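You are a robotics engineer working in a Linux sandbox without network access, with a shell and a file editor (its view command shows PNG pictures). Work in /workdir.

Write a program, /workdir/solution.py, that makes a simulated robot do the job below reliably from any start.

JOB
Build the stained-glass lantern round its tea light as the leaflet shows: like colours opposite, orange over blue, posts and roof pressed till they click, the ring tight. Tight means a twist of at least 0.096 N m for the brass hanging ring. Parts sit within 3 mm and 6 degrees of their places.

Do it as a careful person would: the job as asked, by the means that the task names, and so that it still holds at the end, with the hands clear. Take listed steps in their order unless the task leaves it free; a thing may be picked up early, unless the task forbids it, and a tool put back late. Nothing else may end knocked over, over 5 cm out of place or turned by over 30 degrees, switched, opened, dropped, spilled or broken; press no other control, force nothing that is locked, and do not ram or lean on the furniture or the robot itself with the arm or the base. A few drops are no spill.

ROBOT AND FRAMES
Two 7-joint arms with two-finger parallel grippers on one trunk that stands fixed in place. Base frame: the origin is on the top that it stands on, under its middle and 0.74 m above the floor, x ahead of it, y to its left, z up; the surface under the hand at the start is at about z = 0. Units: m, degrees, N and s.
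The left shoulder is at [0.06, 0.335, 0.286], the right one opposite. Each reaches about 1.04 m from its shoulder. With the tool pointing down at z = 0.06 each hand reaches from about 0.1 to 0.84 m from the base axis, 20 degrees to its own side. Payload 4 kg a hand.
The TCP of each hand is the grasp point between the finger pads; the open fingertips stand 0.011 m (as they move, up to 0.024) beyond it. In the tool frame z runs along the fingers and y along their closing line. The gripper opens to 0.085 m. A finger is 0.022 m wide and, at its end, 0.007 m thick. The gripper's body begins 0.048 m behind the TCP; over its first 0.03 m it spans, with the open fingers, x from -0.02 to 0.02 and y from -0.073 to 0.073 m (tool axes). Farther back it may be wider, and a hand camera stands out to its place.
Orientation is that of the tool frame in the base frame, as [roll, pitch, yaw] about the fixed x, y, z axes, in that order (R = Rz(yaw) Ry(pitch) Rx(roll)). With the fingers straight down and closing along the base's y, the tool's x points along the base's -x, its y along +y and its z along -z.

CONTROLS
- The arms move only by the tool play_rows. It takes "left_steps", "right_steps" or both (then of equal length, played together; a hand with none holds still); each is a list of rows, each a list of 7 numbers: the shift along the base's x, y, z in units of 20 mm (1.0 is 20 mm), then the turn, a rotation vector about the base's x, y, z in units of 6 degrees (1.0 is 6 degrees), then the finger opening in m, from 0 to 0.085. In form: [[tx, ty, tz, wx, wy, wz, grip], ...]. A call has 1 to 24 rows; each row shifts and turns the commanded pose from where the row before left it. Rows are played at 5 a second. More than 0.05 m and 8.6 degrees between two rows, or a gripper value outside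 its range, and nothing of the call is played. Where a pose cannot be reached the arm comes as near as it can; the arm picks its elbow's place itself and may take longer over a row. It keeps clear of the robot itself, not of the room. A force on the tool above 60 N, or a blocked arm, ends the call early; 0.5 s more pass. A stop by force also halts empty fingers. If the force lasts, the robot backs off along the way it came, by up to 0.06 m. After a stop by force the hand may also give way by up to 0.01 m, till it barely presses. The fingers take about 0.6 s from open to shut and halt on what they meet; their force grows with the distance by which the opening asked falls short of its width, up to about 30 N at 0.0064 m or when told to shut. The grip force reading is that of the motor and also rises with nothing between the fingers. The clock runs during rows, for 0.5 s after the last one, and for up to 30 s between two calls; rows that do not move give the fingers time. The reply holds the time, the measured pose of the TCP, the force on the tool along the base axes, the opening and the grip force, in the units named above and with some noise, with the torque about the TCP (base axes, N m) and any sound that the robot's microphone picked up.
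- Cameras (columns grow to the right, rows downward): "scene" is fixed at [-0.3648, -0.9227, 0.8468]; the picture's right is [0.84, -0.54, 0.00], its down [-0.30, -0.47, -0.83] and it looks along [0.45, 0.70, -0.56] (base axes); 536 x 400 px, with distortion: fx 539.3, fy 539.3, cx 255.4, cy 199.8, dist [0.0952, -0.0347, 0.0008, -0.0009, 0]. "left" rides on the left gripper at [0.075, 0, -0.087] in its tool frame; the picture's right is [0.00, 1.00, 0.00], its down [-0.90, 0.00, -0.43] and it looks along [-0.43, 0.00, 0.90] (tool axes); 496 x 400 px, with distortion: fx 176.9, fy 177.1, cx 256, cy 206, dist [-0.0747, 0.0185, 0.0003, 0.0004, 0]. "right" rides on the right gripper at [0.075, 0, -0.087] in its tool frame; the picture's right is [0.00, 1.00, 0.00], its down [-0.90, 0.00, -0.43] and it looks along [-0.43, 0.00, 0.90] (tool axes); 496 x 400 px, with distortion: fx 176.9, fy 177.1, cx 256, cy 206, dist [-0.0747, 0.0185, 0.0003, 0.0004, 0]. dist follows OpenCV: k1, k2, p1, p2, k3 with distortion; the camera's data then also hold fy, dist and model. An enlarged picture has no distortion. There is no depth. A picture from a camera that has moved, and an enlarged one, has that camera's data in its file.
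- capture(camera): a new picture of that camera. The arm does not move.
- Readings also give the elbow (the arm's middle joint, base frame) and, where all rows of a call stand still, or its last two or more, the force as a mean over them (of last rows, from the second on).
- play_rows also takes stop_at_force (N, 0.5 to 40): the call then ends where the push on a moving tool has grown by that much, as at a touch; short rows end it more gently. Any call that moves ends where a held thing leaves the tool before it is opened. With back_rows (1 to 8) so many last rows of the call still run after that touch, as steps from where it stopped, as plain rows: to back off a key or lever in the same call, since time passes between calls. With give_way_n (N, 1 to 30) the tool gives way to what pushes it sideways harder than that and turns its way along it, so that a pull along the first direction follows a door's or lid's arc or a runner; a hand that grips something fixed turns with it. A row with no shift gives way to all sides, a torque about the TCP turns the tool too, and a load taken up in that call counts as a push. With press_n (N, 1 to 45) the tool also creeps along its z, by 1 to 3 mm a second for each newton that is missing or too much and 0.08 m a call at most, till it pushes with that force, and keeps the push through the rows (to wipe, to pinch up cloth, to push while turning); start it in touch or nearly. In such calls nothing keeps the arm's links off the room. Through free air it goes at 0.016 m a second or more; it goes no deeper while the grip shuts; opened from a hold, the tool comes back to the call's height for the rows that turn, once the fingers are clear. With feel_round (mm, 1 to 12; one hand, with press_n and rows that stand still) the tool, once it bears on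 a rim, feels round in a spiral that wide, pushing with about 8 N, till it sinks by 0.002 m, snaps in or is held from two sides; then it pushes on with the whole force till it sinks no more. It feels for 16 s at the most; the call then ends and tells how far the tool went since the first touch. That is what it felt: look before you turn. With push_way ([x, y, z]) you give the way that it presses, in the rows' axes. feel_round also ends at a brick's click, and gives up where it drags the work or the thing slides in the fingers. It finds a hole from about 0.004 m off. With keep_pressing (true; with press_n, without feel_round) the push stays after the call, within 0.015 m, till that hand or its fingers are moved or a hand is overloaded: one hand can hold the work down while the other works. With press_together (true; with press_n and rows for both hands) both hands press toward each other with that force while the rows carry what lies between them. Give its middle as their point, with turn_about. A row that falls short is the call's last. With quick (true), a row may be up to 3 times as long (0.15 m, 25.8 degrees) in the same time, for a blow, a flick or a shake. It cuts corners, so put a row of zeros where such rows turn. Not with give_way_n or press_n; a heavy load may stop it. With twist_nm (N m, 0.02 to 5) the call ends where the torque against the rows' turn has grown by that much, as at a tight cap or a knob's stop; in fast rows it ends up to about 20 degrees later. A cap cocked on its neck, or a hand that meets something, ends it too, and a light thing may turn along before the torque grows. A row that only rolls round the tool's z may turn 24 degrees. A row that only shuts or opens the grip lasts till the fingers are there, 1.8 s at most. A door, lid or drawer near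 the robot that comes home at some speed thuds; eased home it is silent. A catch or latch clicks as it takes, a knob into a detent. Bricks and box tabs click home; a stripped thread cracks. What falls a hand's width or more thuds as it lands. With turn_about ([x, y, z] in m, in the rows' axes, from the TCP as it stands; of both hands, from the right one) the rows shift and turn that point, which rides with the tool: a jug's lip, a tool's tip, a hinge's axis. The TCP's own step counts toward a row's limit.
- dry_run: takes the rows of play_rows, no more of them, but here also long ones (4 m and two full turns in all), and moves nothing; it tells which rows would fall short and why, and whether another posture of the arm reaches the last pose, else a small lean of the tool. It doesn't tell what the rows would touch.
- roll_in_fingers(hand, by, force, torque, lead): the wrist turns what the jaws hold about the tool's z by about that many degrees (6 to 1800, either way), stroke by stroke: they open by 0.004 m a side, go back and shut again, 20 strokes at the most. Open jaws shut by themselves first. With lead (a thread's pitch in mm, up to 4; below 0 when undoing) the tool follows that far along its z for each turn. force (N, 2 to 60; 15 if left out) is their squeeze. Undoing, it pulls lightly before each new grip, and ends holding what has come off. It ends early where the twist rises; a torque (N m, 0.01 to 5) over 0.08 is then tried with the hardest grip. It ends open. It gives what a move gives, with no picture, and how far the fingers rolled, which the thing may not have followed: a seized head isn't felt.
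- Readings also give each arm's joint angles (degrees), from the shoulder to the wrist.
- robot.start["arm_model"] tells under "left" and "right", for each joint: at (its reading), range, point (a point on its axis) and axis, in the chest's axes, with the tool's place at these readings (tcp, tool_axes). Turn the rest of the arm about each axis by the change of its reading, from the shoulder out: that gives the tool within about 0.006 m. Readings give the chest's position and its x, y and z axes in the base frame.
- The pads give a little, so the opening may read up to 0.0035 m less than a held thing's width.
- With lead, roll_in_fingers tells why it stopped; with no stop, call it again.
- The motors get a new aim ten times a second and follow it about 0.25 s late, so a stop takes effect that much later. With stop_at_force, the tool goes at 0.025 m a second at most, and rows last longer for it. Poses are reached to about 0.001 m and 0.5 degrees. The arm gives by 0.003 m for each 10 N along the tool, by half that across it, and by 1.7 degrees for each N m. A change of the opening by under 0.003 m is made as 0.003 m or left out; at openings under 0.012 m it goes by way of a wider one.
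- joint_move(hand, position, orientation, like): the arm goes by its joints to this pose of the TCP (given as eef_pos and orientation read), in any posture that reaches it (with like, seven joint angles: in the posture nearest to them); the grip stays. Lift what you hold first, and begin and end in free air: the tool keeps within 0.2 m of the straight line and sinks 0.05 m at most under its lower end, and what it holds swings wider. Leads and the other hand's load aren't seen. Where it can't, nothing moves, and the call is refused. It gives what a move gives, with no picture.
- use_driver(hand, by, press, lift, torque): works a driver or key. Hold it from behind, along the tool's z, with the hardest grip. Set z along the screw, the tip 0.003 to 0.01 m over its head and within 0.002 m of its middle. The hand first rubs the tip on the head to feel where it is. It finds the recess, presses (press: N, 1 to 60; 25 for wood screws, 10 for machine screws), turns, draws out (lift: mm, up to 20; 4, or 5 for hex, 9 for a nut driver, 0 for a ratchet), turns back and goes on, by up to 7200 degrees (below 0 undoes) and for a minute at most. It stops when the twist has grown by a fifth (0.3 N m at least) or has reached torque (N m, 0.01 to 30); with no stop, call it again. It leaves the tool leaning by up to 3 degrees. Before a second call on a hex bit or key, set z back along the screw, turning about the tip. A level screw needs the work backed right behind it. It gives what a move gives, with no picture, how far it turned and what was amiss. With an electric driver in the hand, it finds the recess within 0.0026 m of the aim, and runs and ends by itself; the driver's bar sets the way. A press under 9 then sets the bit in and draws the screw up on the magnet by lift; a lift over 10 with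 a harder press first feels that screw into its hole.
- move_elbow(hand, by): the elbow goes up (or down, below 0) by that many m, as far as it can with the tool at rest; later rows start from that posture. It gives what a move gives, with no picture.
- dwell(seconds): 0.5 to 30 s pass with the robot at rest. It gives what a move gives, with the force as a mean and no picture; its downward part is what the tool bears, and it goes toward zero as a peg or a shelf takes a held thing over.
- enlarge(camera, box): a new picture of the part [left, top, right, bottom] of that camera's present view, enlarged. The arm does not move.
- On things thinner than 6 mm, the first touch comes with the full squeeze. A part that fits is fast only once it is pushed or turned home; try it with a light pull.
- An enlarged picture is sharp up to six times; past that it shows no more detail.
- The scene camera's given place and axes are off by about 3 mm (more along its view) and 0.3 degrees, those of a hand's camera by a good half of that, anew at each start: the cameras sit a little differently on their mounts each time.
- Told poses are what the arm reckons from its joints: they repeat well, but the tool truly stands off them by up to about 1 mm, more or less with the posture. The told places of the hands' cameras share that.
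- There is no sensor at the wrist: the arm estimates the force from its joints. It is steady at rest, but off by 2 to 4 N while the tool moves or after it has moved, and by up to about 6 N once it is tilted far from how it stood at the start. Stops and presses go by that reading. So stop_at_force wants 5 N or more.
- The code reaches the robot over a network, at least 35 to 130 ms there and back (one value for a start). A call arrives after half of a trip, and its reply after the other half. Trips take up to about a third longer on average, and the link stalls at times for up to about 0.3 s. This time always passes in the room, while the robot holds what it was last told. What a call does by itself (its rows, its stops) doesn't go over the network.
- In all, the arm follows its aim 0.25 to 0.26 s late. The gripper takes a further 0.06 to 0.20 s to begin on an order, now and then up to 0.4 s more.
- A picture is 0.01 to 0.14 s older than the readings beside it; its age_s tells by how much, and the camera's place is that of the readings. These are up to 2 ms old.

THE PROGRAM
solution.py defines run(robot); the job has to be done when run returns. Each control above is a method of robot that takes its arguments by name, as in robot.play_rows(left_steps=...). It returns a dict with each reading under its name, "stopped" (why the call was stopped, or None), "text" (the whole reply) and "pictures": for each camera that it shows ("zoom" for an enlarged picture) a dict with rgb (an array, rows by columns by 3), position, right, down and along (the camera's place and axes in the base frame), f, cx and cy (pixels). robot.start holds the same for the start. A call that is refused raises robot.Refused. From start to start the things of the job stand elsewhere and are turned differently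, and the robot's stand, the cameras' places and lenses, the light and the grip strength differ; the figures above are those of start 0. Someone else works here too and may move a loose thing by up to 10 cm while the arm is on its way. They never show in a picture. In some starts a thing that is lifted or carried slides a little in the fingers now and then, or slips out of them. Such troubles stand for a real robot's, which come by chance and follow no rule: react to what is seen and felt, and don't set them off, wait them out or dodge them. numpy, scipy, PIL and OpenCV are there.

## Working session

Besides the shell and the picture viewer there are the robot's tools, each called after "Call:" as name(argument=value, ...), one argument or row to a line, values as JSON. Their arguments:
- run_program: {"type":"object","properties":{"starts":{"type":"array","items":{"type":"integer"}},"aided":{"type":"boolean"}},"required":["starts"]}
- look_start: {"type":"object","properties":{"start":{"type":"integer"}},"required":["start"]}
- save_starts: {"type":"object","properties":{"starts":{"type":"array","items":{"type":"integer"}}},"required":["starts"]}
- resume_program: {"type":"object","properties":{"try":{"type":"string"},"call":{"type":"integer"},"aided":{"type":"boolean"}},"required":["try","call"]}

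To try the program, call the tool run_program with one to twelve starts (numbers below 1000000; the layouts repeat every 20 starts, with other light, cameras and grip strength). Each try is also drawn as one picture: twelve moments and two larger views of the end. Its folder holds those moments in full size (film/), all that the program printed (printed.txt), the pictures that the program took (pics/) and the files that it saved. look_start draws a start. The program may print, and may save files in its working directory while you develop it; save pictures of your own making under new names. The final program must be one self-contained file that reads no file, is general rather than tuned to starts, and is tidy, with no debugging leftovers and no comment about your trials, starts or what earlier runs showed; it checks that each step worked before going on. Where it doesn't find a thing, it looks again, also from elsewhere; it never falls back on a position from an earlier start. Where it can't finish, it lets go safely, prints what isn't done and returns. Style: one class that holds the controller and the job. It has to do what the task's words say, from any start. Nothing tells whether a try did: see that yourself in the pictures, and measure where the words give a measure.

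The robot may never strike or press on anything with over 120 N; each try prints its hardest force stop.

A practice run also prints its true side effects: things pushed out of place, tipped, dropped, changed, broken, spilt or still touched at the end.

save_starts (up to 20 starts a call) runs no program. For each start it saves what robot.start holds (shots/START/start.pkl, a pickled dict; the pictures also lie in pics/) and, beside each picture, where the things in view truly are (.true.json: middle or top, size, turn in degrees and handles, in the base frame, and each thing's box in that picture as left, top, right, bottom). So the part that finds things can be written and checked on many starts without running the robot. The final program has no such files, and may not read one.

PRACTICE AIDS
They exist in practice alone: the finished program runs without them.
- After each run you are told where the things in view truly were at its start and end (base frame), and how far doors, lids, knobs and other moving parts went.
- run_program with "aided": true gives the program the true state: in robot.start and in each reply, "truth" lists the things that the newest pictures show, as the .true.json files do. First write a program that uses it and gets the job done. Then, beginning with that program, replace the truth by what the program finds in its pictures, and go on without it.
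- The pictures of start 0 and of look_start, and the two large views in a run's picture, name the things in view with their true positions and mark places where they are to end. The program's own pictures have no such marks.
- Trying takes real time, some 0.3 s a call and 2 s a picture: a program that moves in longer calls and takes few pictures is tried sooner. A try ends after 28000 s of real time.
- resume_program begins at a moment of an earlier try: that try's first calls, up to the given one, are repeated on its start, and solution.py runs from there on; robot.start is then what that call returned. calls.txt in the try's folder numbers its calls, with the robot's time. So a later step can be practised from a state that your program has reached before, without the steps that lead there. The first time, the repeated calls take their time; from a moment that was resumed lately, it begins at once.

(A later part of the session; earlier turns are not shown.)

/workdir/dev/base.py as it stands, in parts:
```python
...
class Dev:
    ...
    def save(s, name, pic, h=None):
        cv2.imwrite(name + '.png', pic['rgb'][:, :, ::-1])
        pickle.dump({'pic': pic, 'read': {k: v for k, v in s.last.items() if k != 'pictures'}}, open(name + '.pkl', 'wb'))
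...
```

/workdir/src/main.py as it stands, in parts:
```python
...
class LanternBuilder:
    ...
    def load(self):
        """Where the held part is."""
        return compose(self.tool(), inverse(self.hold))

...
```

Call:
run_program(
  starts=[600,601,602,603,604,605,606,607,608,609,610,611],
)

```text
start 600: the program ran to its end; ended at 1153 s after 814 calls; force stops 0; side effects: none; picture: runs/040_start600/film.png
truly, at the start (base frame, m): white tea light middle [0.32, 0.2, 0.023], turned -90.0 degrees; tall blue pane middle [0.213, 0.065, 0.045], turned 0.0 degrees; grey glazing bar middle [0.213, 0.245, 0.028], turned 0.0 degrees; short orange pane middle [0.213, -0.165, 0.035], turned 0.0 degrees; tall blue pane middle [0.213, 0.11, 0.045], turned 0.0 degrees; grey glazing bar middle [0.213, 0.285, 0.028], turned 0.0 degrees; short orange pane middle [0.213, -0.21, 0.035], turned 0.0 degrees; tall green pane middle [0.213, 0.155, 0.045], turned 0.0 degrees; grey glazing bar middle [0.213, 0.325, 0.028], turned 0.0 degrees; short red pane middle [0.213, -0.255, 0.035], turned 0.0 degrees; tall green pane middle [0.213, 0.2, 0.045], turned 0.0 degrees; grey glazing bar middle [0.213, 0.365, 0.028], turned 0.0 degrees; short red pane middle [0.213, -0.3, 0.035], turned 0.0 degrees; grooved lantern post middle [0.273, -0.365, 0.073], turned -90.0 degrees; grooved lantern post middle [0.273, -0.425, 0.073], turned -90.0 degrees; grooved lantern post middle [0.217, -0.365, 0.073], turned -90.0 degrees
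truly, at the end (base frame, m): white tea light middle [0.23, -0.05, 0.037], turned -90.0 degrees; tall blue pane middle [0.188, -0.05, 0.059], turned 90.0 degrees; grey glazing bar middle [0.272, -0.05, 0.09], turned 90.0 degrees; short orange pane middle [0.188, -0.05, 0.111], turned -91.0 degrees; tall blue pane middle [0.272, -0.051, 0.059], turned 89.0 degrees; grey glazing bar middle [0.188, -0.05, 0.09], turned 89.0 degrees; short orange pane middle [0.272, -0.05, 0.111], turned -91.0 degrees; tall green pane middle [0.231, -0.008, 0.059], turned 0.0 degrees; grey glazing bar middle [0.23, -0.092, 0.09], turned -1.0 degrees; short red pane middle [0.23, -0.092, 0.111], turned -1.0 degrees; tall green pane middle [0.229, -0.092, 0.059], turned -1.0 degrees; grey glazing bar middle [0.23, -0.008, 0.09], turned 0.0 degrees; short red pane middle [0.23, -0.008, 0.111], turned 0.0 degrees; grooved lantern post middle [0.272, -0.008, 0.077], turned -90.0 degrees; grooved lantern post middle [0.188, -0.008, 0.077], turned -90.0 degrees; grooved lantern post middle [0.272, -0.092, 0.077], turned -90.0 degrees
The blue pane has slid in the fingers.
The green pane has slid in the fingers.
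The glazing bar has slid in the fingers.
The red pane has slid in the fingers.
The roof has slid in the fingers.
The ring has slipped out of the fingers.
The lantern is built.

start 601: the program ran to its end; ended at 979 s after 784 calls; force stops 0; side effects: none; picture: runs/040_start601/film.png
truly, at the start (base frame, m): white tea light middle [0.32, 0.2, 0.023], turned -90.0 degrees; tall blue pane middle [0.213, 0.065, 0.045], turned 0.0 degrees; grey glazing bar middle [0.213, 0.245, 0.028], turned 0.0 degrees; short orange pane middle [0.213, -0.165, 0.035], turned 0.0 degrees; tall blue pane middle [0.213, 0.11, 0.045], turned 0.0 degrees; grey glazing bar middle [0.213, 0.285, 0.028], turned 0.0 degrees; short orange pane middle [0.213, -0.21, 0.035], turned 0.0 degrees; tall green pane middle [0.213, 0.155, 0.045], turned 0.0 degrees; grey glazing bar middle [0.213, 0.325, 0.028], turned 0.0 degrees; short red pane middle [0.213, -0.255, 0.035], turned 0.0 degrees; tall green pane middle [0.213, 0.2, 0.045], turned 0.0 degrees; grey glazing bar middle [0.213, 0.365, 0.028], turned 0.0 degrees; short red pane middle [0.213, -0.3, 0.035], turned 0.0 degrees; grooved lantern post middle [0.273, -0.365, 0.073], turned -90.0 degrees; grooved lantern post middle [0.273, -0.425, 0.073], turned -90.0 degrees; grooved lantern post middle [0.217, -0.365, 0.073], turned -90.0 degrees
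truly, at the end (base frame, m): white tea light middle [0.23, -0.051, 0.037], turned -90.0 degrees; tall blue pane middle [0.188, -0.051, 0.059], turned 90.0 degrees; grey glazing bar middle [0.273, -0.051, 0.09], turned 90.0 degrees; short orange pane middle [0.188, -0.05, 0.111], turned -90.0 degrees; tall blue pane middle [0.272, -0.051, 0.059], turned 90.0 degrees; grey glazing bar middle [0.188, -0.051, 0.09], turned 90.0 degrees; short orange pane middle [0.273, -0.051, 0.111], turned -90.0 degrees; tall green pane middle [0.23, -0.009, 0.059], turned 0.0 degrees; grey glazing bar middle [0.23, -0.092, 0.09], turned 0.0 degrees; short red pane middle [0.23, -0.092, 0.111], turned 0.0 degrees; tall green pane middle [0.23, -0.093, 0.059], turned 0.0 degrees; grey glazing bar middle [0.23, -0.008, 0.09], turned 0.0 degrees; short red pane middle [0.23, -0.008, 0.111], turned 0.0 degrees; grooved lantern post middle [0.272, -0.009, 0.077], turned -90.0 degrees; grooved lantern post middle [0.188, -0.008, 0.077], turned -91.0 degrees; grooved lantern post middle [0.272, -0.093, 0.077], turned -90.0 degrees
The lantern is built.

start 602: the program ran to its end; ended at 1213 s after 872 calls; force stops 0; side effects: none; picture: runs/040_start602/film.png
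truly, at the start (base frame, m): white tea light middle [0.32, 0.2, 0.023], turned -90.0 degrees; tall blue pane middle [0.213, 0.065, 0.045], turned 0.0 degrees; grey glazing bar middle [0.213, 0.245, 0.028], turned 0.0 degrees; short orange pane middle [0.213, -0.165, 0.035], turned 0.0 degrees; tall blue pane middle [0.213, 0.11, 0.045], turned 0.0 degrees; grey glazing bar middle [0.213, 0.285, 0.028], turned 0.0 degrees; short orange pane middle [0.213, -0.21, 0.035], turned 0.0 degrees; tall green pane middle [0.213, 0.155, 0.045], turned 0.0 degrees; grey glazing bar middle [0.213, 0.325, 0.028], turned 0.0 degrees; short red pane middle [0.213, -0.255, 0.035], turned 0.0 degrees; tall green pane middle [0.213, 0.2, 0.045], turned 0.0 degrees; grey glazing bar middle [0.213, 0.365, 0.028], turned 0.0 degrees; short red pane middle [0.213, -0.3, 0.035], turned 0.0 degrees; grooved lantern post middle [0.273, -0.365, 0.073], turned -90.0 degrees; grooved lantern post middle [0.273, -0.425, 0.073], turned -90.0 degrees; grooved lantern post middle [0.217, -0.365, 0.073], turned -90.0 degrees
truly, at the end (base frame, m): white tea light middle [0.23, -0.051, 0.037], turned -51.0 degrees; tall blue pane middle [0.188, -0.051, 0.059], turned 90.0 degrees; grey glazing bar middle [0.272, -0.051, 0.09], turned 90.0 degrees; short orange pane middle [0.187, -0.05, 0.111], turned -90.0 degrees; tall blue pane middle [0.272, -0.051, 0.059], turned 90.0 degrees; grey glazing bar middle [0.187, -0.05, 0.09], turned 90.0 degrees; short orange pane middle [0.271, -0.051, 0.111], turned -90.0 degrees; tall green pane middle [0.23, -0.008, 0.059], turned 0.0 degrees; grey glazing bar middle [0.229, -0.092, 0.09], turned -1.0 degrees; short red pane middle [0.229, -0.092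, 0.111], turned 0.0 degrees; tall green pane middle [0.229, -0.093, 0.059], turned 0.0 degrees; grey glazing bar middle [0.23, -0.009, 0.09], turned 0.0 degrees; grooved lantern post middle [0.271, -0.093, 0.077], turned -90.0 degrees; grooved lantern post middle [0.187, -0.092, 0.077], turned 180.0 degrees; grooved lantern post middle [0.188, -0.008, 0.077], turned -90.0 degrees; copper lantern roof middle [0.23, -0.05, 0.158], turned -90.0 degrees
The post has slid in the fingers.
The post has slid in the fingers.
The post has slid in the fingers.
The post has slid in the fingers.
The post has slid in the fingers.
The lantern is built.

start 603: the program ran to its end; ended at 939 s after 708 calls; force stops 0; side effects: none; picture: runs/040_start603/film.png
truly, at the start (base frame, m): white tea light middle [0.32, 0.2, 0.023], turned -90.0 degrees; tall blue pane middle [0.213, 0.065, 0.045], turned 0.0 degrees; grey glazing bar middle [0.213, 0.245, 0.028], turned 0.0 degrees; short orange pane middle [0.213, -0.165, 0.035], turned 0.0 degrees; tall blue pane middle [0.213, 0.11, 0.045], turned 0.0 degrees; grey glazing bar middle [0.213, 0.285, 0.028], turned 0.0 degrees; short orange pane middle [0.213, -0.21, 0.035], turned 0.0 degrees; tall green pane middle [0.213, 0.155, 0.045], turned 0.0 degrees; grey glazing bar middle [0.213, 0.325, 0.028], turned 0.0 degrees; short red pane middle [0.213, -0.255, 0.035], turned 0.0 degrees; tall green pane middle [0.213, 0.2, 0.045], turned 0.0 degrees; grey glazing bar middle [0.213, 0.365, 0.028], turned 0.0 degrees; short red pane middle [0.213, -0.3, 0.035], turned 0.0 degrees; grooved lantern post middle [0.273, -0.365, 0.073], turned -90.0 degrees; grooved lantern post middle [0.273, -0.425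, 0.073], turned -90.0 degrees; grooved lantern post middle [0.217, -0.365, 0.073], turned -90.0 degrees
truly, at the end (base frame, m): white tea light middle [0.229, -0.049, 0.037], turned -90.0 degrees; tall blue pane middle [0.188, -0.049, 0.059], turned 90.0 degrees; grey glazing bar middle [0.272, -0.05, 0.09], turned 90.0 degrees; short orange pane middle [0.188, -0.049, 0.111], turned -90.0 degrees; tall blue pane middle [0.272, -0.05, 0.059], turned 90.0 degrees; grey glazing bar middle [0.188, -0.049, 0.09], turned 90.0 degrees; short orange pane middle [0.272, -0.049, 0.111], turned -90.0 degrees; tall green pane middle [0.23, -0.008, 0.059], turned 0.0 degrees; grey glazing bar middle [0.229, -0.092, 0.09], turned 0.0 degrees; short red pane middle [0.229, -0.091, 0.111], turned 0.0 degrees; tall green pane middle [0.229, -0.092, 0.059], turned 0.0 degrees; grey glazing bar middle [0.229, -0.008, 0.09], turned 0.0 degrees; grooved lantern post middle [0.188, -0.007, 0.077], turned -90.0 degrees; grooved lantern post middle [0.272, -0.092, 0.077], turned -91.0 degrees; grooved lantern post middle [0.188, -0.091, 0.077], turned -90.0 degrees; copper lantern roof middle [0.23, -0.05, 0.158], turned -90.0 degrees
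The post has slid in the fingers.
The red pane has slid in the fingers.
The lantern is built.

start 604: the program ran to its end; ended at 960 s after 743 calls; force stops 0; side effects: none; picture: runs/040_start604/film.png
truly, at the start (base frame, m): white tea light middle [0.32, 0.2, 0.023], turned -90.0 degrees; tall blue pane middle [0.213, 0.065, 0.045], turned 0.0 degrees; grey glazing bar middle [0.213, 0.245, 0.028], turned 0.0 degrees; short orange pane middle [0.213, -0.165, 0.035], turned 0.0 degrees; tall blue pane middle [0.213, 0.11, 0.045], turned 0.0 degrees; grey glazing bar middle [0.213, 0.285, 0.028], turned 0.0 degrees; short orange pane middle [0.213, -0.21, 0.035], turned 0.0 degrees; tall green pane middle [0.213, 0.155, 0.045], turned 0.0 degrees; grey glazing bar middle [0.213, 0.325, 0.028], turned 0.0 degrees; short red pane middle [0.213, -0.255, 0.035], turned 0.0 degrees; tall green pane middle [0.213, 0.2, 0.045], turned 0.0 degrees; grey glazing bar middle [0.213, 0.365, 0.028], turned 0.0 degrees; short red pane middle [0.213, -0.3, 0.035], turned 0.0 degrees; grooved lantern post middle [0.273, -0.365, 0.073], turned -90.0 degrees; grooved lantern post middle [0.273, -0.425, 0.073], turned -90.0 degrees; grooved lantern post middle [0.217, -0.365, 0.073], turned -90.0 degrees
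truly, at the end (base frame, m): white tea light middle [0.23, -0.05, 0.037], turned -90.0 degrees; tall blue pane middle [0.188, -0.05, 0.059], turned 90.0 degrees; grey glazing bar middle [0.272, -0.051, 0.09], turned 90.0 degrees; short orange pane middle [0.189, -0.05, 0.111], turned -90.0 degrees; tall blue pane middle [0.272, -0.05, 0.059], turned 90.0 degrees; grey glazing bar middle [0.188, -0.05, 0.09], turned 89.0 degrees; short orange pane middle [0.273, -0.051, 0.111], turned -90.0 degrees; tall green pane middle [0.23, -0.008, 0.059], turned 0.0 degrees; grey glazing bar middle [0.23, -0.092, 0.09], turned 0.0 degrees; short red pane middle [0.23, -0.092, 0.111], turned 0.0 degrees; tall green pane middle [0.23, -0.092, 0.059], turned 0.0 degrees; grey glazing bar middle [0.231, -0.008, 0.09], turned -1.0 degrees; short red pane middle [0.23, -0.008, 0.111], turned -1.0 degrees; grooved lantern post middle [0.272, -0.008, 0.077], turned -91.0 degrees; grooved lantern post middle [0.188, -0.008, 0.077], turned -89.0 degrees; grooved lantern post middle [0.272, -0.092, 0.077], turned -90.0 degrees
The lantern is built.

start 605: the program ran to its end; ended at 1008 s after 772 calls; force stops 0; side effects: none; picture: runs/040_start605/film.png
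truly, at the start (base frame, m): white tea light middle [0.32, 0.2, 0.023], turned -90.0 degrees; tall blue pane middle [0.213, 0.065, 0.045], turned 0.0 degrees; grey glazing bar middle [0.213, 0.245, 0.028], turned 0.0 degrees; short orange pane middle [0.213, -0.165, 0.035], turned 0.0 degrees; tall blue pane middle [0.213, 0.11, 0.045], turned 0.0 degrees; grey glazing bar middle [0.213, 0.285, 0.028], turned 0.0 degrees; short orange pane middle [0.213, -0.21, 0.035], turned 0.0 degrees; tall green pane middle [0.213, 0.155, 0.045], turned 0.0 degrees; grey glazing bar middle [0.213, 0.325, 0.028], turned 0.0 degrees; short red pane middle [0.213, -0.255, 0.035], turned 0.0 degrees; tall green pane middle [0.213, 0.2, 0.045], turned 0.0 degrees; grey glazing bar middle [0.213, 0.365, 0.028], turned 0.0 degrees; short red pane middle [0.213, -0.3, 0.035], turned 0.0 degrees; grooved lantern post middle [0.273, -0.365, 0.073], turned -90.0 degrees; grooved lantern post middle [0.273, -0.425, 0.073], turned -90.0 degrees; grooved lantern post middle [0.217, -0.365, 0.073], turned -90.0 degrees
truly, at the end (base frame, m): white tea light middle [0.23, -0.05, 0.037], turned -90.0 degrees; tall blue pane middle [0.188, -0.05, 0.059], turned 90.0 degrees; grey glazing bar middle [0.272, -0.05, 0.09], turned 90.0 degrees; short orange pane middle [0.188, -0.05, 0.111], turned -90.0 degrees; tall blue pane middle [0.272, -0.051, 0.059], turned 90.0 degrees; grey glazing bar middle [0.188, -0.05, 0.09], turned 90.0 degrees; short orange pane middle [0.272, -0.051, 0.111], turned -91.0 degrees; tall green pane middle [0.231, -0.008, 0.059], turned 0.0 degrees; grey glazing bar middle [0.23, -0.092, 0.09], turned -1.0 degrees; short red pane middle [0.23, -0.092, 0.111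], turned 0.0 degrees; tall green pane middle [0.23, -0.092, 0.059], turned -1.0 degrees; grey glazing bar middle [0.23, -0.008, 0.09], turned 0.0 degrees; short red pane middle [0.231, -0.008, 0.111], turned 0.0 degrees; grooved lantern post middle [0.272, -0.008, 0.077], turned -90.0 degrees; grooved lantern post middle [0.188, -0.008, 0.077], turned -91.0 degrees; grooved lantern post middle [0.272, -0.092, 0.077], turned -90.0 degrees
The blue pane has slid in the fingers.
The blue pane has slid in the fingers.
The blue pane has slid in the fingers.
The red pane has slid in the fingers.
The ring has slid in the fingers.
The lantern is built.

start 606: the program ran to its end; ended at 930 s after 701 calls; force stops 0; side effects: none; picture: runs/040_start606/film.png
truly, at the start (base frame, m): white tea light middle [0.32, 0.2, 0.023], turned -90.0 degrees; tall blue pane middle [0.213, 0.065, 0.045], turned 0.0 degrees; grey glazing bar middle [0.213, 0.245, 0.028], turned 0.0 degrees; short orange pane middle [0.213, -0.165, 0.035], turned 0.0 degrees; tall blue pane middle [0.213, 0.11, 0.045], turned 0.0 degrees; grey glazing bar middle [0.213, 0.285, 0.028], turned 0.0 degrees; short orange pane middle [0.213, -0.21, 0.035], turned 0.0 degrees; tall green pane middle [0.213, 0.155, 0.045], turned 0.0 degrees; grey glazing bar middle [0.213, 0.325, 0.028], turned 0.0 degrees; short red pane middle [0.213, -0.255, 0.035], turned 0.0 degrees; tall green pane middle [0.213, 0.2, 0.045], turned 0.0 degrees; grey glazing bar middle [0.213, 0.365, 0.028], turned 0.0 degrees; short red pane middle [0.213, -0.3, 0.035], turned 0.0 degrees; grooved lantern post middle [0.273, -0.365, 0.073], turned -90.0 degrees; grooved lantern post middle [0.273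, -0.425, 0.073], turned -90.0 degrees; grooved lantern post middle [0.217, -0.365, 0.073], turned -90.0 degrees
truly, at the end (base frame, m): white tea light middle [0.23, -0.05, 0.037], turned -90.0 degrees; tall blue pane middle [0.189, -0.05, 0.059], turned 90.0 degrees; grey glazing bar middle [0.272, -0.051, 0.09], turned 90.0 degrees; short orange pane middle [0.188, -0.05, 0.111], turned -90.0 degrees; tall blue pane middle [0.272, -0.051, 0.059], turned 90.0 degrees; grey glazing bar middle [0.189, -0.05, 0.09], turned 90.0 degrees; short orange pane middle [0.273, -0.05, 0.111], turned -90.0 degrees; tall green pane middle [0.23, -0.008, 0.059], turned 0.0 degrees; grey glazing bar middle [0.23, -0.092, 0.09], turned 0.0 degrees; short red pane middle [0.23, -0.092, 0.111], turned 0.0 degrees; tall green pane middle [0.23, -0.092, 0.059], turned 0.0 degrees; grey glazing bar middle [0.231, -0.008, 0.09], turned 0.0 degrees; short red pane middle [0.231, -0.008, 0.111], turned 0.0 degrees; grooved lantern post middle [0.272, -0.008, 0.077], turned -90.0 degrees; grooved lantern post middle [0.272, -0.092, 0.077], turned -90.0 degrees; grooved lantern post middle [0.188, -0.092, 0.077], turned -90.0 degrees
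The lantern is built.

start 607: the program ran to its end; ended at 996 s after 748 calls; force stops 0; side effects: none; picture: runs/040_start607/film.png
truly, at the start (base frame, m): white tea light middle [0.32, 0.2, 0.023], turned -90.0 degrees; tall blue pane middle [0.213, 0.065, 0.045], turned 0.0 degrees; grey glazing bar middle [0.213, 0.245, 0.028], turned 0.0 degrees; short orange pane middle [0.213, -0.165, 0.035], turned 0.0 degrees; tall blue pane middle [0.213, 0.11, 0.045], turned 0.0 degrees; grey glazing bar middle [0.213, 0.285, 0.028], turned 0.0 degrees; short orange pane middle [0.213, -0.21, 0.035], turned 0.0 degrees; tall green pane middle [0.213, 0.155, 0.045], turned 0.0 degrees; grey glazing bar middle [0.213, 0.325, 0.028], turned 0.0 degrees; short red pane middle [0.213, -0.255, 0.035], turned 0.0 degrees; tall green pane middle [0.213, 0.2, 0.045], turned 0.0 degrees; grey glazing bar middle [0.213, 0.365, 0.028], turned 0.0 degrees; short red pane middle [0.213, -0.3, 0.035], turned 0.0 degrees; grooved lantern post middle [0.273, -0.365, 0.073], turned -90.0 degrees; grooved lantern post middle [0.273, -0.425, 0.073], turned -90.0 degrees; grooved lantern post middle [0.217, -0.365, 0.073], turned -90.0 degrees
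truly, at the end (base frame, m): white tea light middle [0.23, -0.05, 0.037], turned -80.0 degrees; tall blue pane middle [0.188, -0.05, 0.059], turned 90.0 degrees; grey glazing bar middle [0.272, -0.051, 0.09], turned 89.0 degrees; short orange pane middle [0.188, -0.05, 0.111], turned -91.0 degrees; tall blue pane middle [0.272, -0.051, 0.059], turned 90.0 degrees; grey glazing bar middle [0.188, -0.05, 0.09], turned 90.0 degrees; short orange pane middle [0.272, -0.051, 0.111], turned -91.0 degrees; tall green pane middle [0.231, -0.008, 0.059], turned -1.0 degrees; grey glazing bar middle [0.23, -0.092, 0.09], turned 0.0 degrees; short red pane middle [0.23, -0.092, 0.111], turned -1.0 degrees; tall green pane middle [0.23, -0.092, 0.059], turned 0.0 degrees; grey glazing bar middle [0.23, -0.008, 0.09], turned 0.0 degrees; short red pane middle [0.23, -0.009, 0.111], turned 0.0 degrees; grooved lantern post middle [0.272, -0.008, 0.077], turned -91.0 degrees; grooved lantern post middle [0.188, -0.008, 0.077], turned -90.0 degrees; grooved lantern post middle [0.272, -0.092, 0.077], turned -90.0 degrees
The green pane has slid in the fingers.
The orange pane has slid in the fingers.
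The roof has slipped out of the fingers.
The lantern is built.

start 608: the program ran to its end; ended at 906 s after 703 calls; force stops 0; side effects: none; picture: runs/040_start608/film.png
truly, at the start (base frame, m): white tea light middle [0.32, 0.2, 0.023], turned -90.0 degrees; tall blue pane middle [0.213, 0.065, 0.045], turned 0.0 degrees; grey glazing bar middle [0.213, 0.245, 0.028], turned 0.0 degrees; short orange pane middle [0.213, -0.165, 0.035], turned 0.0 degrees; tall blue pane middle [0.213, 0.11, 0.045], turned 0.0 degrees; grey glazing bar middle [0.213, 0.285, 0.028], turned 0.0 degrees; short orange pane middle [0.213, -0.21, 0.035], turned 0.0 degrees; tall green pane middle [0.213, 0.155, 0.045], turned 0.0 degrees; grey glazing bar middle [0.213, 0.325, 0.028], turned 0.0 degrees; short red pane middle [0.213, -0.255, 0.035], turned 0.0 degrees; tall green pane middle [0.213, 0.2, 0.045], turned 0.0 degrees; grey glazing bar middle [0.213, 0.365, 0.028], turned 0.0 degrees; short red pane middle [0.213, -0.3, 0.035], turned 0.0 degrees; grooved lantern post middle [0.273, -0.365, 0.073], turned -90.0 degrees; grooved lantern post middle [0.273, -0.425, 0.073], turned -90.0 degrees; grooved lantern post middle [0.217, -0.365, 0.073], turned -90.0 degrees
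truly, at the end (base frame, m): white tea light middle [0.231, -0.05, 0.037], turned -90.0 degrees; tall blue pane middle [0.189, -0.05, 0.059], turned 90.0 degrees; grey glazing bar middle [0.273, -0.05, 0.09], turned 90.0 degrees; short orange pane middle [0.189, -0.05, 0.111], turned -90.0 degrees; tall blue pane middle [0.273, -0.05, 0.059], turned 90.0 degrees; grey glazing bar middle [0.188, -0.049, 0.09], turned 90.0 degrees; short orange pane middle [0.273, -0.05, 0.111], turned -90.0 degrees; tall green pane middle [0.231, -0.008, 0.059], turned 0.0 degrees; grey glazing bar middle [0.23, -0.092, 0.09], turned 0.0 degrees; short red pane middle [0.23, -0.092, 0.111], turned 0.0 degrees; tall green pane middle [0.23, -0.092, 0.059], turned 0.0 degrees; grey glazing bar middle [0.231, -0.008, 0.09], turned 0.0 degrees; short red pane middle [0.23, -0.007, 0.111], turned 0.0 degrees; grooved lantern post middle [0.272, -0.008, 0.077], turned -90.0 degrees; grooved lantern post middle [0.272, -0.092, 0.077], turned -90.0 degrees; grooved lantern post middle [0.188, -0.092, 0.077], turned -90.0 degrees
The lantern is built.

start 609: the program ran to its end; ended at 1187 s after 863 calls; force stops 0; side effects: none; picture: runs/040_start609/film.png
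truly, at the start (base frame, m): white tea light middle [0.32, 0.2, 0.023], turned -90.0 degrees; tall blue pane middle [0.213, 0.065, 0.045], turned 0.0 degrees; grey glazing bar middle [0.213, 0.245, 0.028], turned 0.0 degrees; short orange pane middle [0.213, -0.165, 0.035], turned 0.0 degrees; tall blue pane middle [0.213, 0.11, 0.045], turned 0.0 degrees; grey glazing bar middle [0.213, 0.285, 0.028], turned 0.0 degrees; short orange pane middle [0.213, -0.21, 0.035], turned 0.0 degrees; tall green pane middle [0.213, 0.155, 0.045], turned 0.0 degrees; grey glazing bar middle [0.213, 0.325, 0.028], turned 0.0 degrees; short red pane middle [0.213, -0.255, 0.035], turned 0.0 degrees; tall green pane middle [0.213, 0.2, 0.045], turned 0.0 degrees; grey glazing bar middle [0.213, 0.365, 0.028], turned 0.0 degrees; short red pane middle [0.213, -0.3, 0.035], turned 0.0 degrees; grooved lantern post middle [0.273, -0.365, 0.073], turned -90.0 degrees; grooved lantern post middle [0.273, -0.425, 0.073], turned -90.0 degrees; grooved lantern post middle [0.217, -0.365, 0.073], turned -90.0 degrees
truly, at the end (base frame, m): white tea light middle [0.23, -0.051, 0.037], turned -88.0 degrees; tall blue pane middle [0.188, -0.05, 0.059], turned 89.0 degrees; grey glazing bar middle [0.272, -0.05, 0.09], turned 89.0 degrees; short orange pane middle [0.188, -0.05, 0.111], turned -91.0 degrees; tall blue pane middle [0.272, -0.051, 0.059], turned 90.0 degrees; grey glazing bar middle [0.188, -0.05, 0.09], turned 89.0 degrees; short orange pane middle [0.272, -0.051, 0.111], turned -91.0 degrees; tall green pane middle [0.23, -0.008, 0.059], turned -1.0 degrees; grey glazing bar middle [0.23, -0.092, 0.09], turned -1.0 degrees; short red pane middle [0.229, -0.092, 0.111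], turned -1.0 degrees; tall green pane middle [0.23, -0.092, 0.059], turned -1.0 degrees; grey glazing bar middle [0.23, -0.008, 0.09], turned -1.0 degrees; grooved lantern post middle [0.272, -0.092, 0.077], turned -90.0 degrees; grooved lantern post middle [0.188, -0.092, 0.077], turned -90.0 degrees; copper lantern roof middle [0.23, -0.05, 0.158], turned -90.0 degrees; brass hanging ring middle [0.23, -0.05, 0.202], turned -1.0 degrees
The post has slid in the fingers.
The green pane has slid in the fingers.
The roof has slid in the fingers.
The ring has slipped out of the fingers.
The lantern is built.

start 610: the program ran to its end; ended at 1156 s after 877 calls; force stops 0; side effects: none; picture: runs/040_start610/film.png
truly, at the start (base frame, m): white tea light middle [0.32, 0.2, 0.023], turned -90.0 degrees; tall blue pane middle [0.213, 0.065, 0.045], turned 0.0 degrees; grey glazing bar middle [0.213, 0.245, 0.028], turned 0.0 degrees; short orange pane middle [0.213, -0.165, 0.035], turned 0.0 degrees; tall blue pane middle [0.213, 0.11, 0.045], turned 0.0 degrees; grey glazing bar middle [0.213, 0.285, 0.028], turned 0.0 degrees; short orange pane middle [0.213, -0.21, 0.035], turned 0.0 degrees; tall green pane middle [0.213, 0.155, 0.045], turned 0.0 degrees; grey glazing bar middle [0.213, 0.325, 0.028], turned 0.0 degrees; short red pane middle [0.213, -0.255, 0.035], turned 0.0 degrees; tall green pane middle [0.213, 0.2, 0.045], turned 0.0 degrees; grey glazing bar middle [0.213, 0.365, 0.028], turned 0.0 degrees; short red pane middle [0.213, -0.3, 0.035], turned 0.0 degrees; grooved lantern post middle [0.273, -0.365, 0.073], turned -90.0 degrees; grooved lantern post middle [0.273, -0.425, 0.073], turned -90.0 degrees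; grooved lantern post middle [0.217, -0.365, 0.073], turned -90.0 degrees
truly, at the end (base frame, m): white tea light middle [0.23, -0.051, 0.037], turned -90.0 degrees; tall blue pane middle [0.188, -0.049, 0.059], turned 90.0 degrees; grey glazing bar middle [0.272, -0.05, 0.09], turned 90.0 degrees; short orange pane middle [0.188, -0.049, 0.111], turned -90.0 degrees; tall blue pane middle [0.272, -0.05, 0.059], turned 90.0 degrees; grey glazing bar middle [0.188, -0.049, 0.09], turned 90.0 degrees; short orange pane middle [0.272, -0.05, 0.111], turned -90.0 degrees; tall green pane middle [0.23, -0.008, 0.059], turned 0.0 degrees; grey glazing bar middle [0.23, -0.092, 0.09], turned 0.0 degrees; short red pane middle [0.23, -0.092, 0.111], turned 0.0 degrees; tall green pane middle [0.23, -0.092, 0.059], turned 0.0 degrees; grey glazing bar middle [0.23, -0.008, 0.09], turned -1.0 degrees; short red pane middle [0.231, -0.008, 0.111], turned 0.0 degrees; grooved lantern post middle [0.272, -0.008, 0.077], turned -90.0 degrees; grooved lantern post middle [0.188, -0.092, 0.077], turned 179.0 degrees; grooved lantern post middle [0.272, -0.092, 0.077], turned -91.0 degrees
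The post has slid in the fingers.
The post has slid in the fingers.
The glazing bar has slid in the fingers.
The orange pane has slid in the fingers.
The lantern is built.

start 611: the program ran to its end; ended at 914 s after 709 calls; force stops 0; side effects: none; picture: runs/040_start611/film.png
truly, at the start (base frame, m): white tea light middle [0.32, 0.2, 0.023], turned -90.0 degrees; tall blue pane middle [0.213, 0.065, 0.045], turned 0.0 degrees; grey glazing bar middle [0.213, 0.245, 0.028], turned 0.0 degrees; short orange pane middle [0.213, -0.165, 0.035], turned 0.0 degrees; tall blue pane middle [0.213, 0.11, 0.045], turned 0.0 degrees; grey glazing bar middle [0.213, 0.285, 0.028], turned 0.0 degrees; short orange pane middle [0.213, -0.21, 0.035], turned 0.0 degrees; tall green pane middle [0.213, 0.155, 0.045], turned 0.0 degrees; grey glazing bar middle [0.213, 0.325, 0.028], turned 0.0 degrees; short red pane middle [0.213, -0.255, 0.035], turned 0.0 degrees; tall green pane middle [0.213, 0.2, 0.045], turned 0.0 degrees; grey glazing bar middle [0.213, 0.365, 0.028], turned 0.0 degrees; short red pane middle [0.213, -0.3, 0.035], turned 0.0 degrees; grooved lantern post middle [0.273, -0.365, 0.073], turned -90.0 degrees; grooved lantern post middle [0.273, -0.425, 0.073], turned -90.0 degrees; grooved lantern post middle [0.217, -0.365, 0.073], turned -90.0 degrees
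truly, at the end (base frame, m): white tea light middle [0.231, -0.05, 0.037], turned -90.0 degrees; tall blue pane middle [0.188, -0.049, 0.059], turned 89.0 degrees; grey glazing bar middle [0.272, -0.05, 0.09], turned 89.0 degrees; short orange pane middle [0.188, -0.05, 0.111], turned -91.0 degrees; tall blue pane middle [0.272, -0.05, 0.059], turned 89.0 degrees; grey glazing bar middle [0.188, -0.049, 0.09], turned 89.0 degrees; short orange pane middle [0.272, -0.05, 0.111], turned -91.0 degrees; tall green pane middle [0.23, -0.008, 0.059], turned -1.0 degrees; grey glazing bar middle [0.229, -0.092, 0.09], turned 0.0 degrees; short red pane middle [0.229, -0.092, 0.111], turned -1.0 degrees; tall green pane middle [0.229, -0.092, 0.059], turned -1.0 degrees; grey glazing bar middle [0.23, -0.008, 0.09], turned 0.0 degrees; short red pane middle [0.23, -0.008, 0.111], turned -1.0 degrees; grooved lantern post middle [0.271, -0.092, 0.077], turned -90.0 degrees; grooved lantern post middle [0.188, -0.092, 0.077], turned -90.0 degrees; copper lantern roof middle [0.23, -0.05, 0.158], turned -90.0 degrees
The lantern is built.
```

```bash
cd /workdir; md5sum solution.py runs/040_start600/solution.py; python3 - <<'EOF'
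from PIL import Image, ImageDraw
import glob
runs = sorted(glob.glob('runs/040_start*'))
print(Image.open(runs[0] + '/film.png').size)
for k in range(2):
    sheet = Image.new('RGB', (1280, 1200))
    for i, r in enumerate(runs[6 * k:6 * k + 6]):
        im = Image.open(r + '/film.png').convert('RGB').crop((640, 600, 1280, 1000))
        ImageDraw.Draw(im).text((5, 5), r[-3:], fill=(255, 255, 255))
        sheet.paste(im, (640 * (i % 2), 400 * (i // 2)))
    sheet.save(f'/tmp/ends{k}.png')
EOF
```

```text
30e7ebc80881272e0e92abdd0d37dcaa  solution.py
30e7ebc80881272e0e92abdd0d37dcaa  runs/040_start600/solution.py
(1280, 1000)
```

View /tmp/ends0.png

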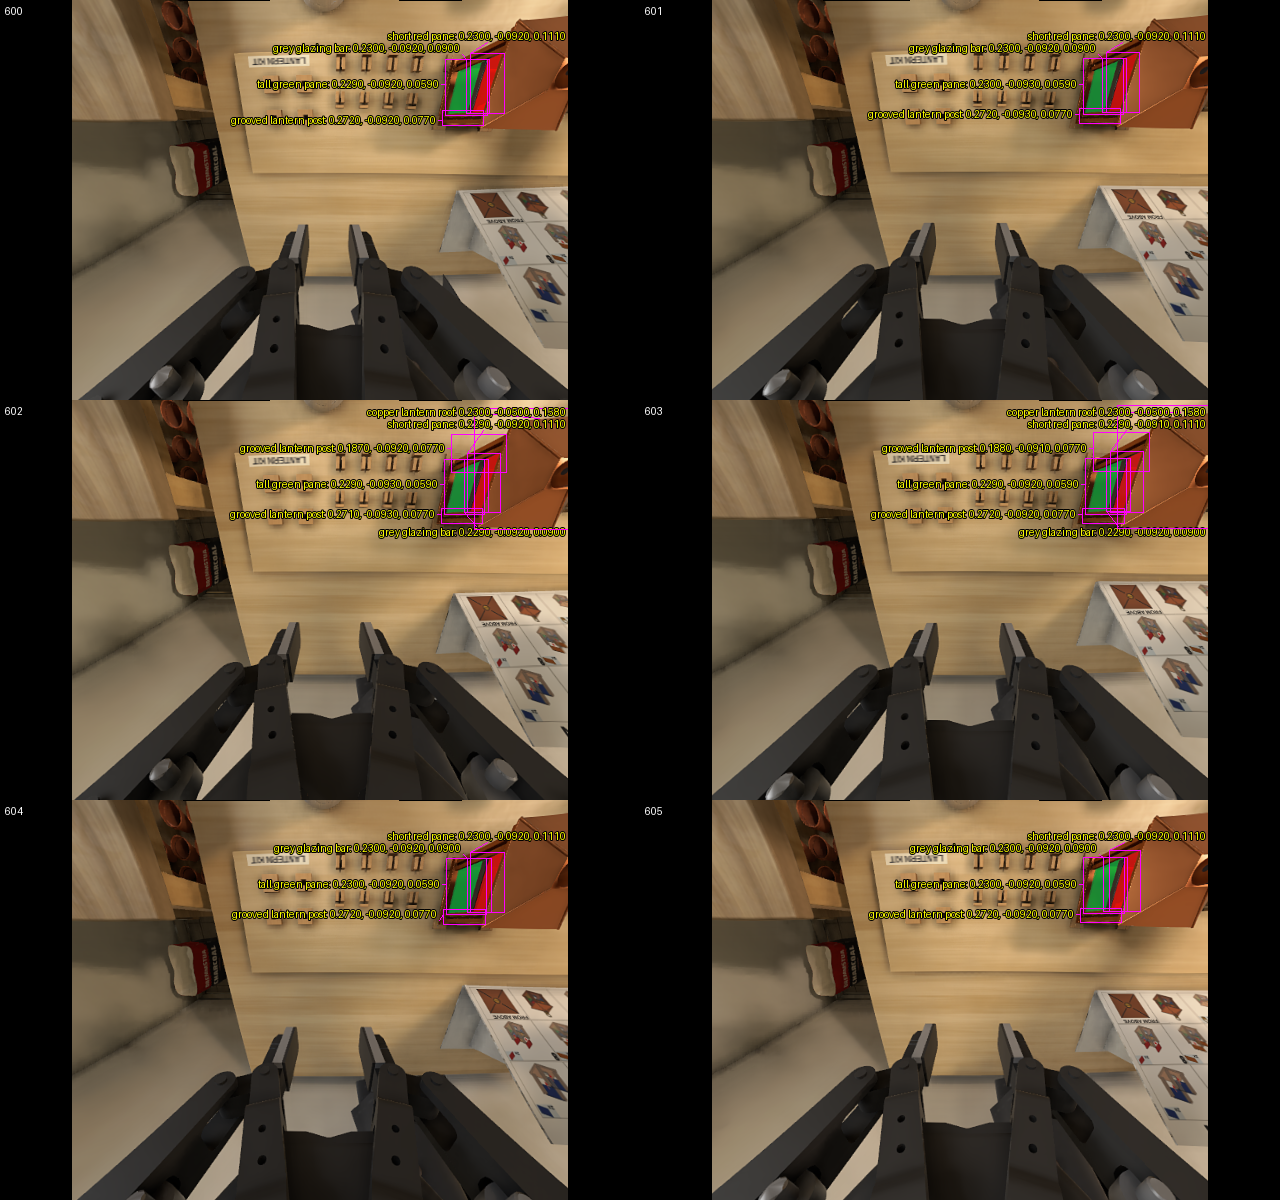

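View /tmp/ends1.png

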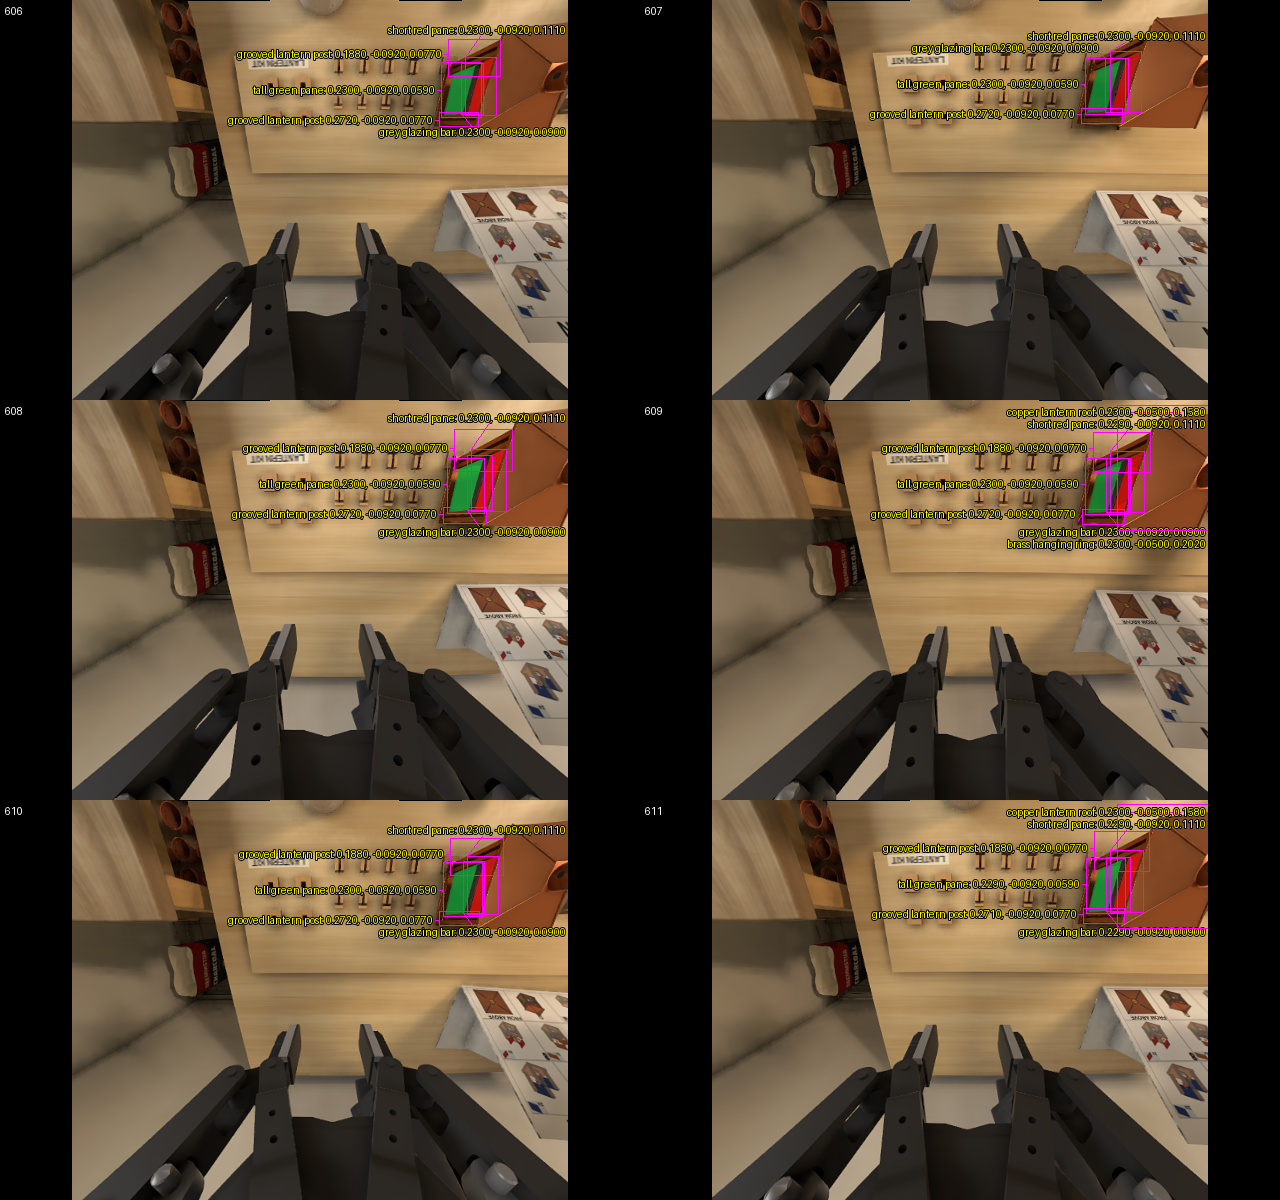

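```bash
cd /workdir; python3 - <<'EOF'
from PIL import Image, ImageDraw
import glob, json, numpy as np
runs = sorted(glob.glob('runs/040_start*'))
sheet = Image.new('RGB', (6 * 248, 6 * 200))
for i, r in enumerate(runs):
    pics = sorted(glob.glob(r + '/pics/*_zoom.png'), key=lambda p: int(p.split('/')[-1].split('_')[0]))[-3:]
    yaws = []
    for j, p in enumerate(pics):
        im = Image.open(p).convert('RGB').resize((248, 200), Image.LANCZOS)
        c = json.load(open(p[:-3] + 'json'))
        yaw = np.degrees(np.arctan2(c['right'][1], c['right'][0])); yaws.append(round(yaw))
        ImageDraw.Draw(im).text((3, 3), f'{r[-3:]} hand {yaw:.0f}', fill=(255, 255, 255))
        sheet.paste(im, (248 * (3 * (i % 2) + j), 200 * (i // 2)))
    print(r[-3:], yaws)
sheet.save('/tmp/rings.png')
EOF
```

```text
600 [113, 70, 71]
601 [114, -113, 71]
602 [115, 70, -111]
603 [107, -110, 71]
604 [111, -111, 71]
605 [114, 72, 73]
606 [109, -113, -112]
607 [113, 70, 71]
608 [112, 71, 71]
609 [113, 71, 71]
610 [115, -110, 71]
611 [113, -110, 72]
```

View /tmp/rings.png

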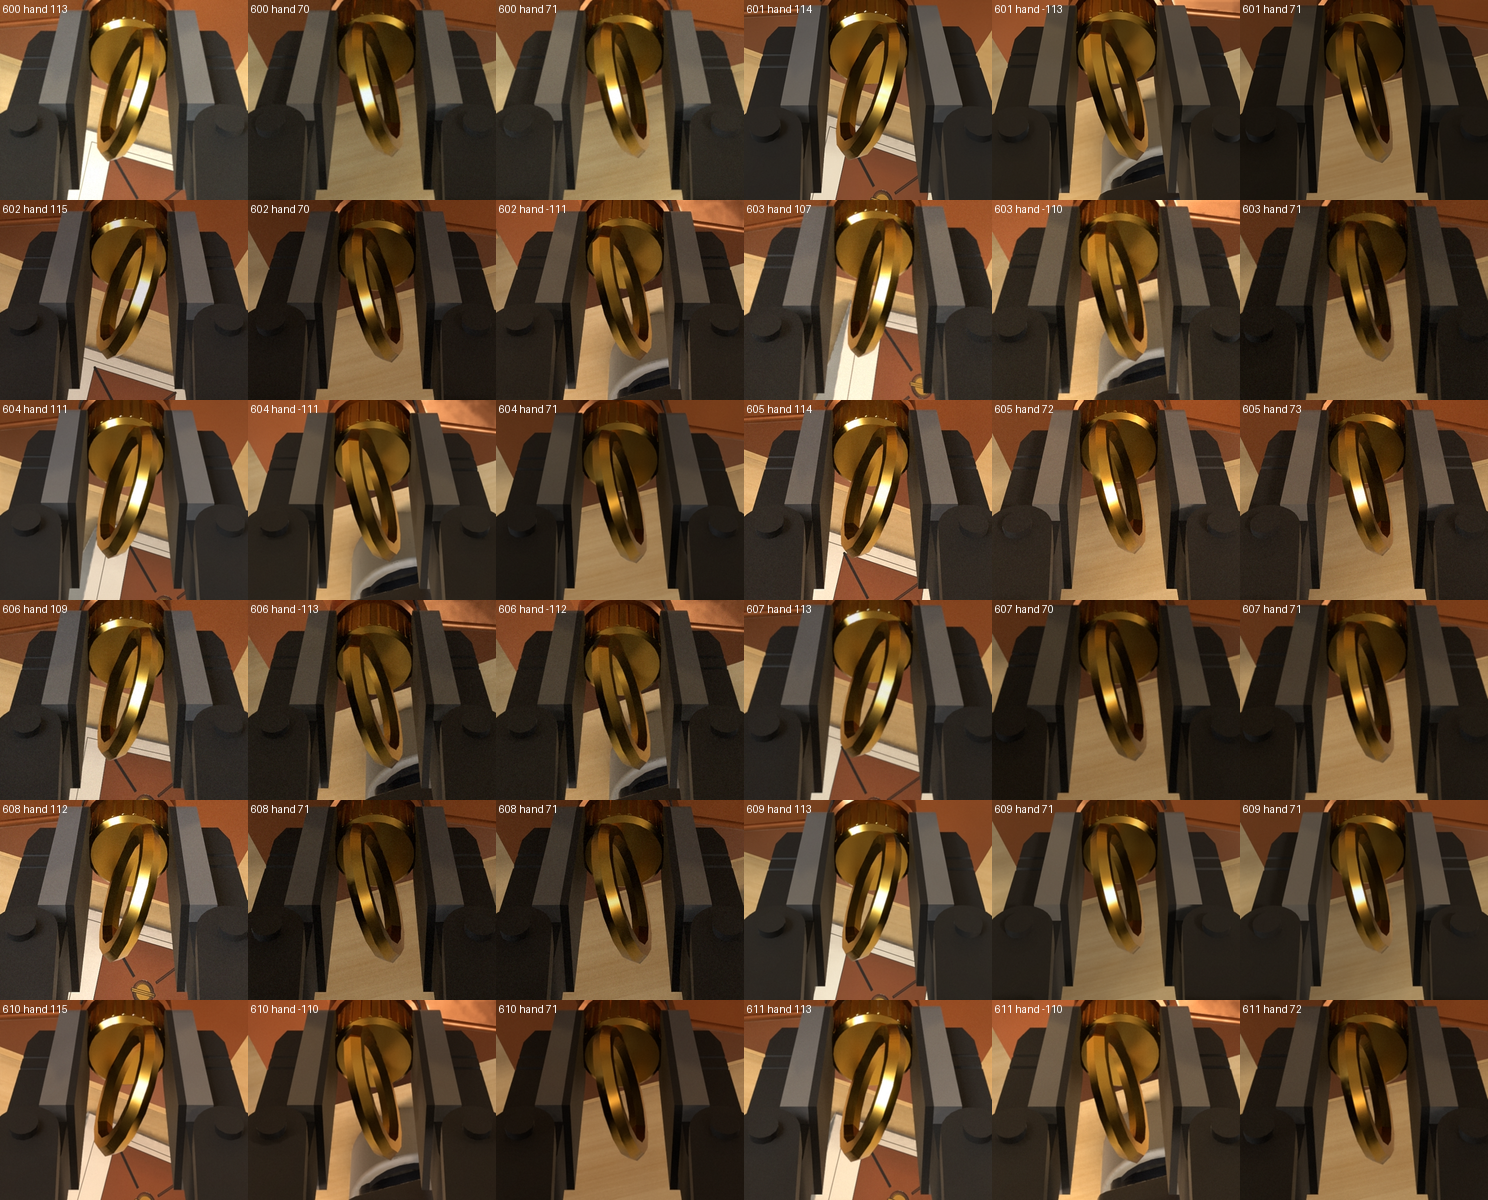

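```bash
cd /workdir; python3 - <<'EOF'
from PIL import Image, ImageDraw
import glob, json, numpy as np
for r, lo, hi in (('602', 12, 60), ('610', 12, 60)):
    pics = sorted(glob.glob(f'runs/040_start{r}/pics/*_zoom.png'), key=lambda p: int(p.split('/')[-1].split('_')[0]))[lo:hi]
    sheet = Image.new('RGB', (8 * 186, 6 * 150))
    for j, p in enumerate(pics):
        im = Image.open(p).convert('RGB').resize((186, 150), Image.LANCZOS)
        c = json.load(open(p[:-3] + 'json'))
        ImageDraw.Draw(im).text((3, 3), p.split('/')[-1][:3] + ' ' + str((1000 * np.array(c['position'])).round().astype(int)), fill=(255, 255, 255))
        sheet.paste(im, (186 * (j % 8), 150 * (j // 8)))
    sheet.save(f'/tmp/post{r}.png')
EOF
```

```text
(no output)
```

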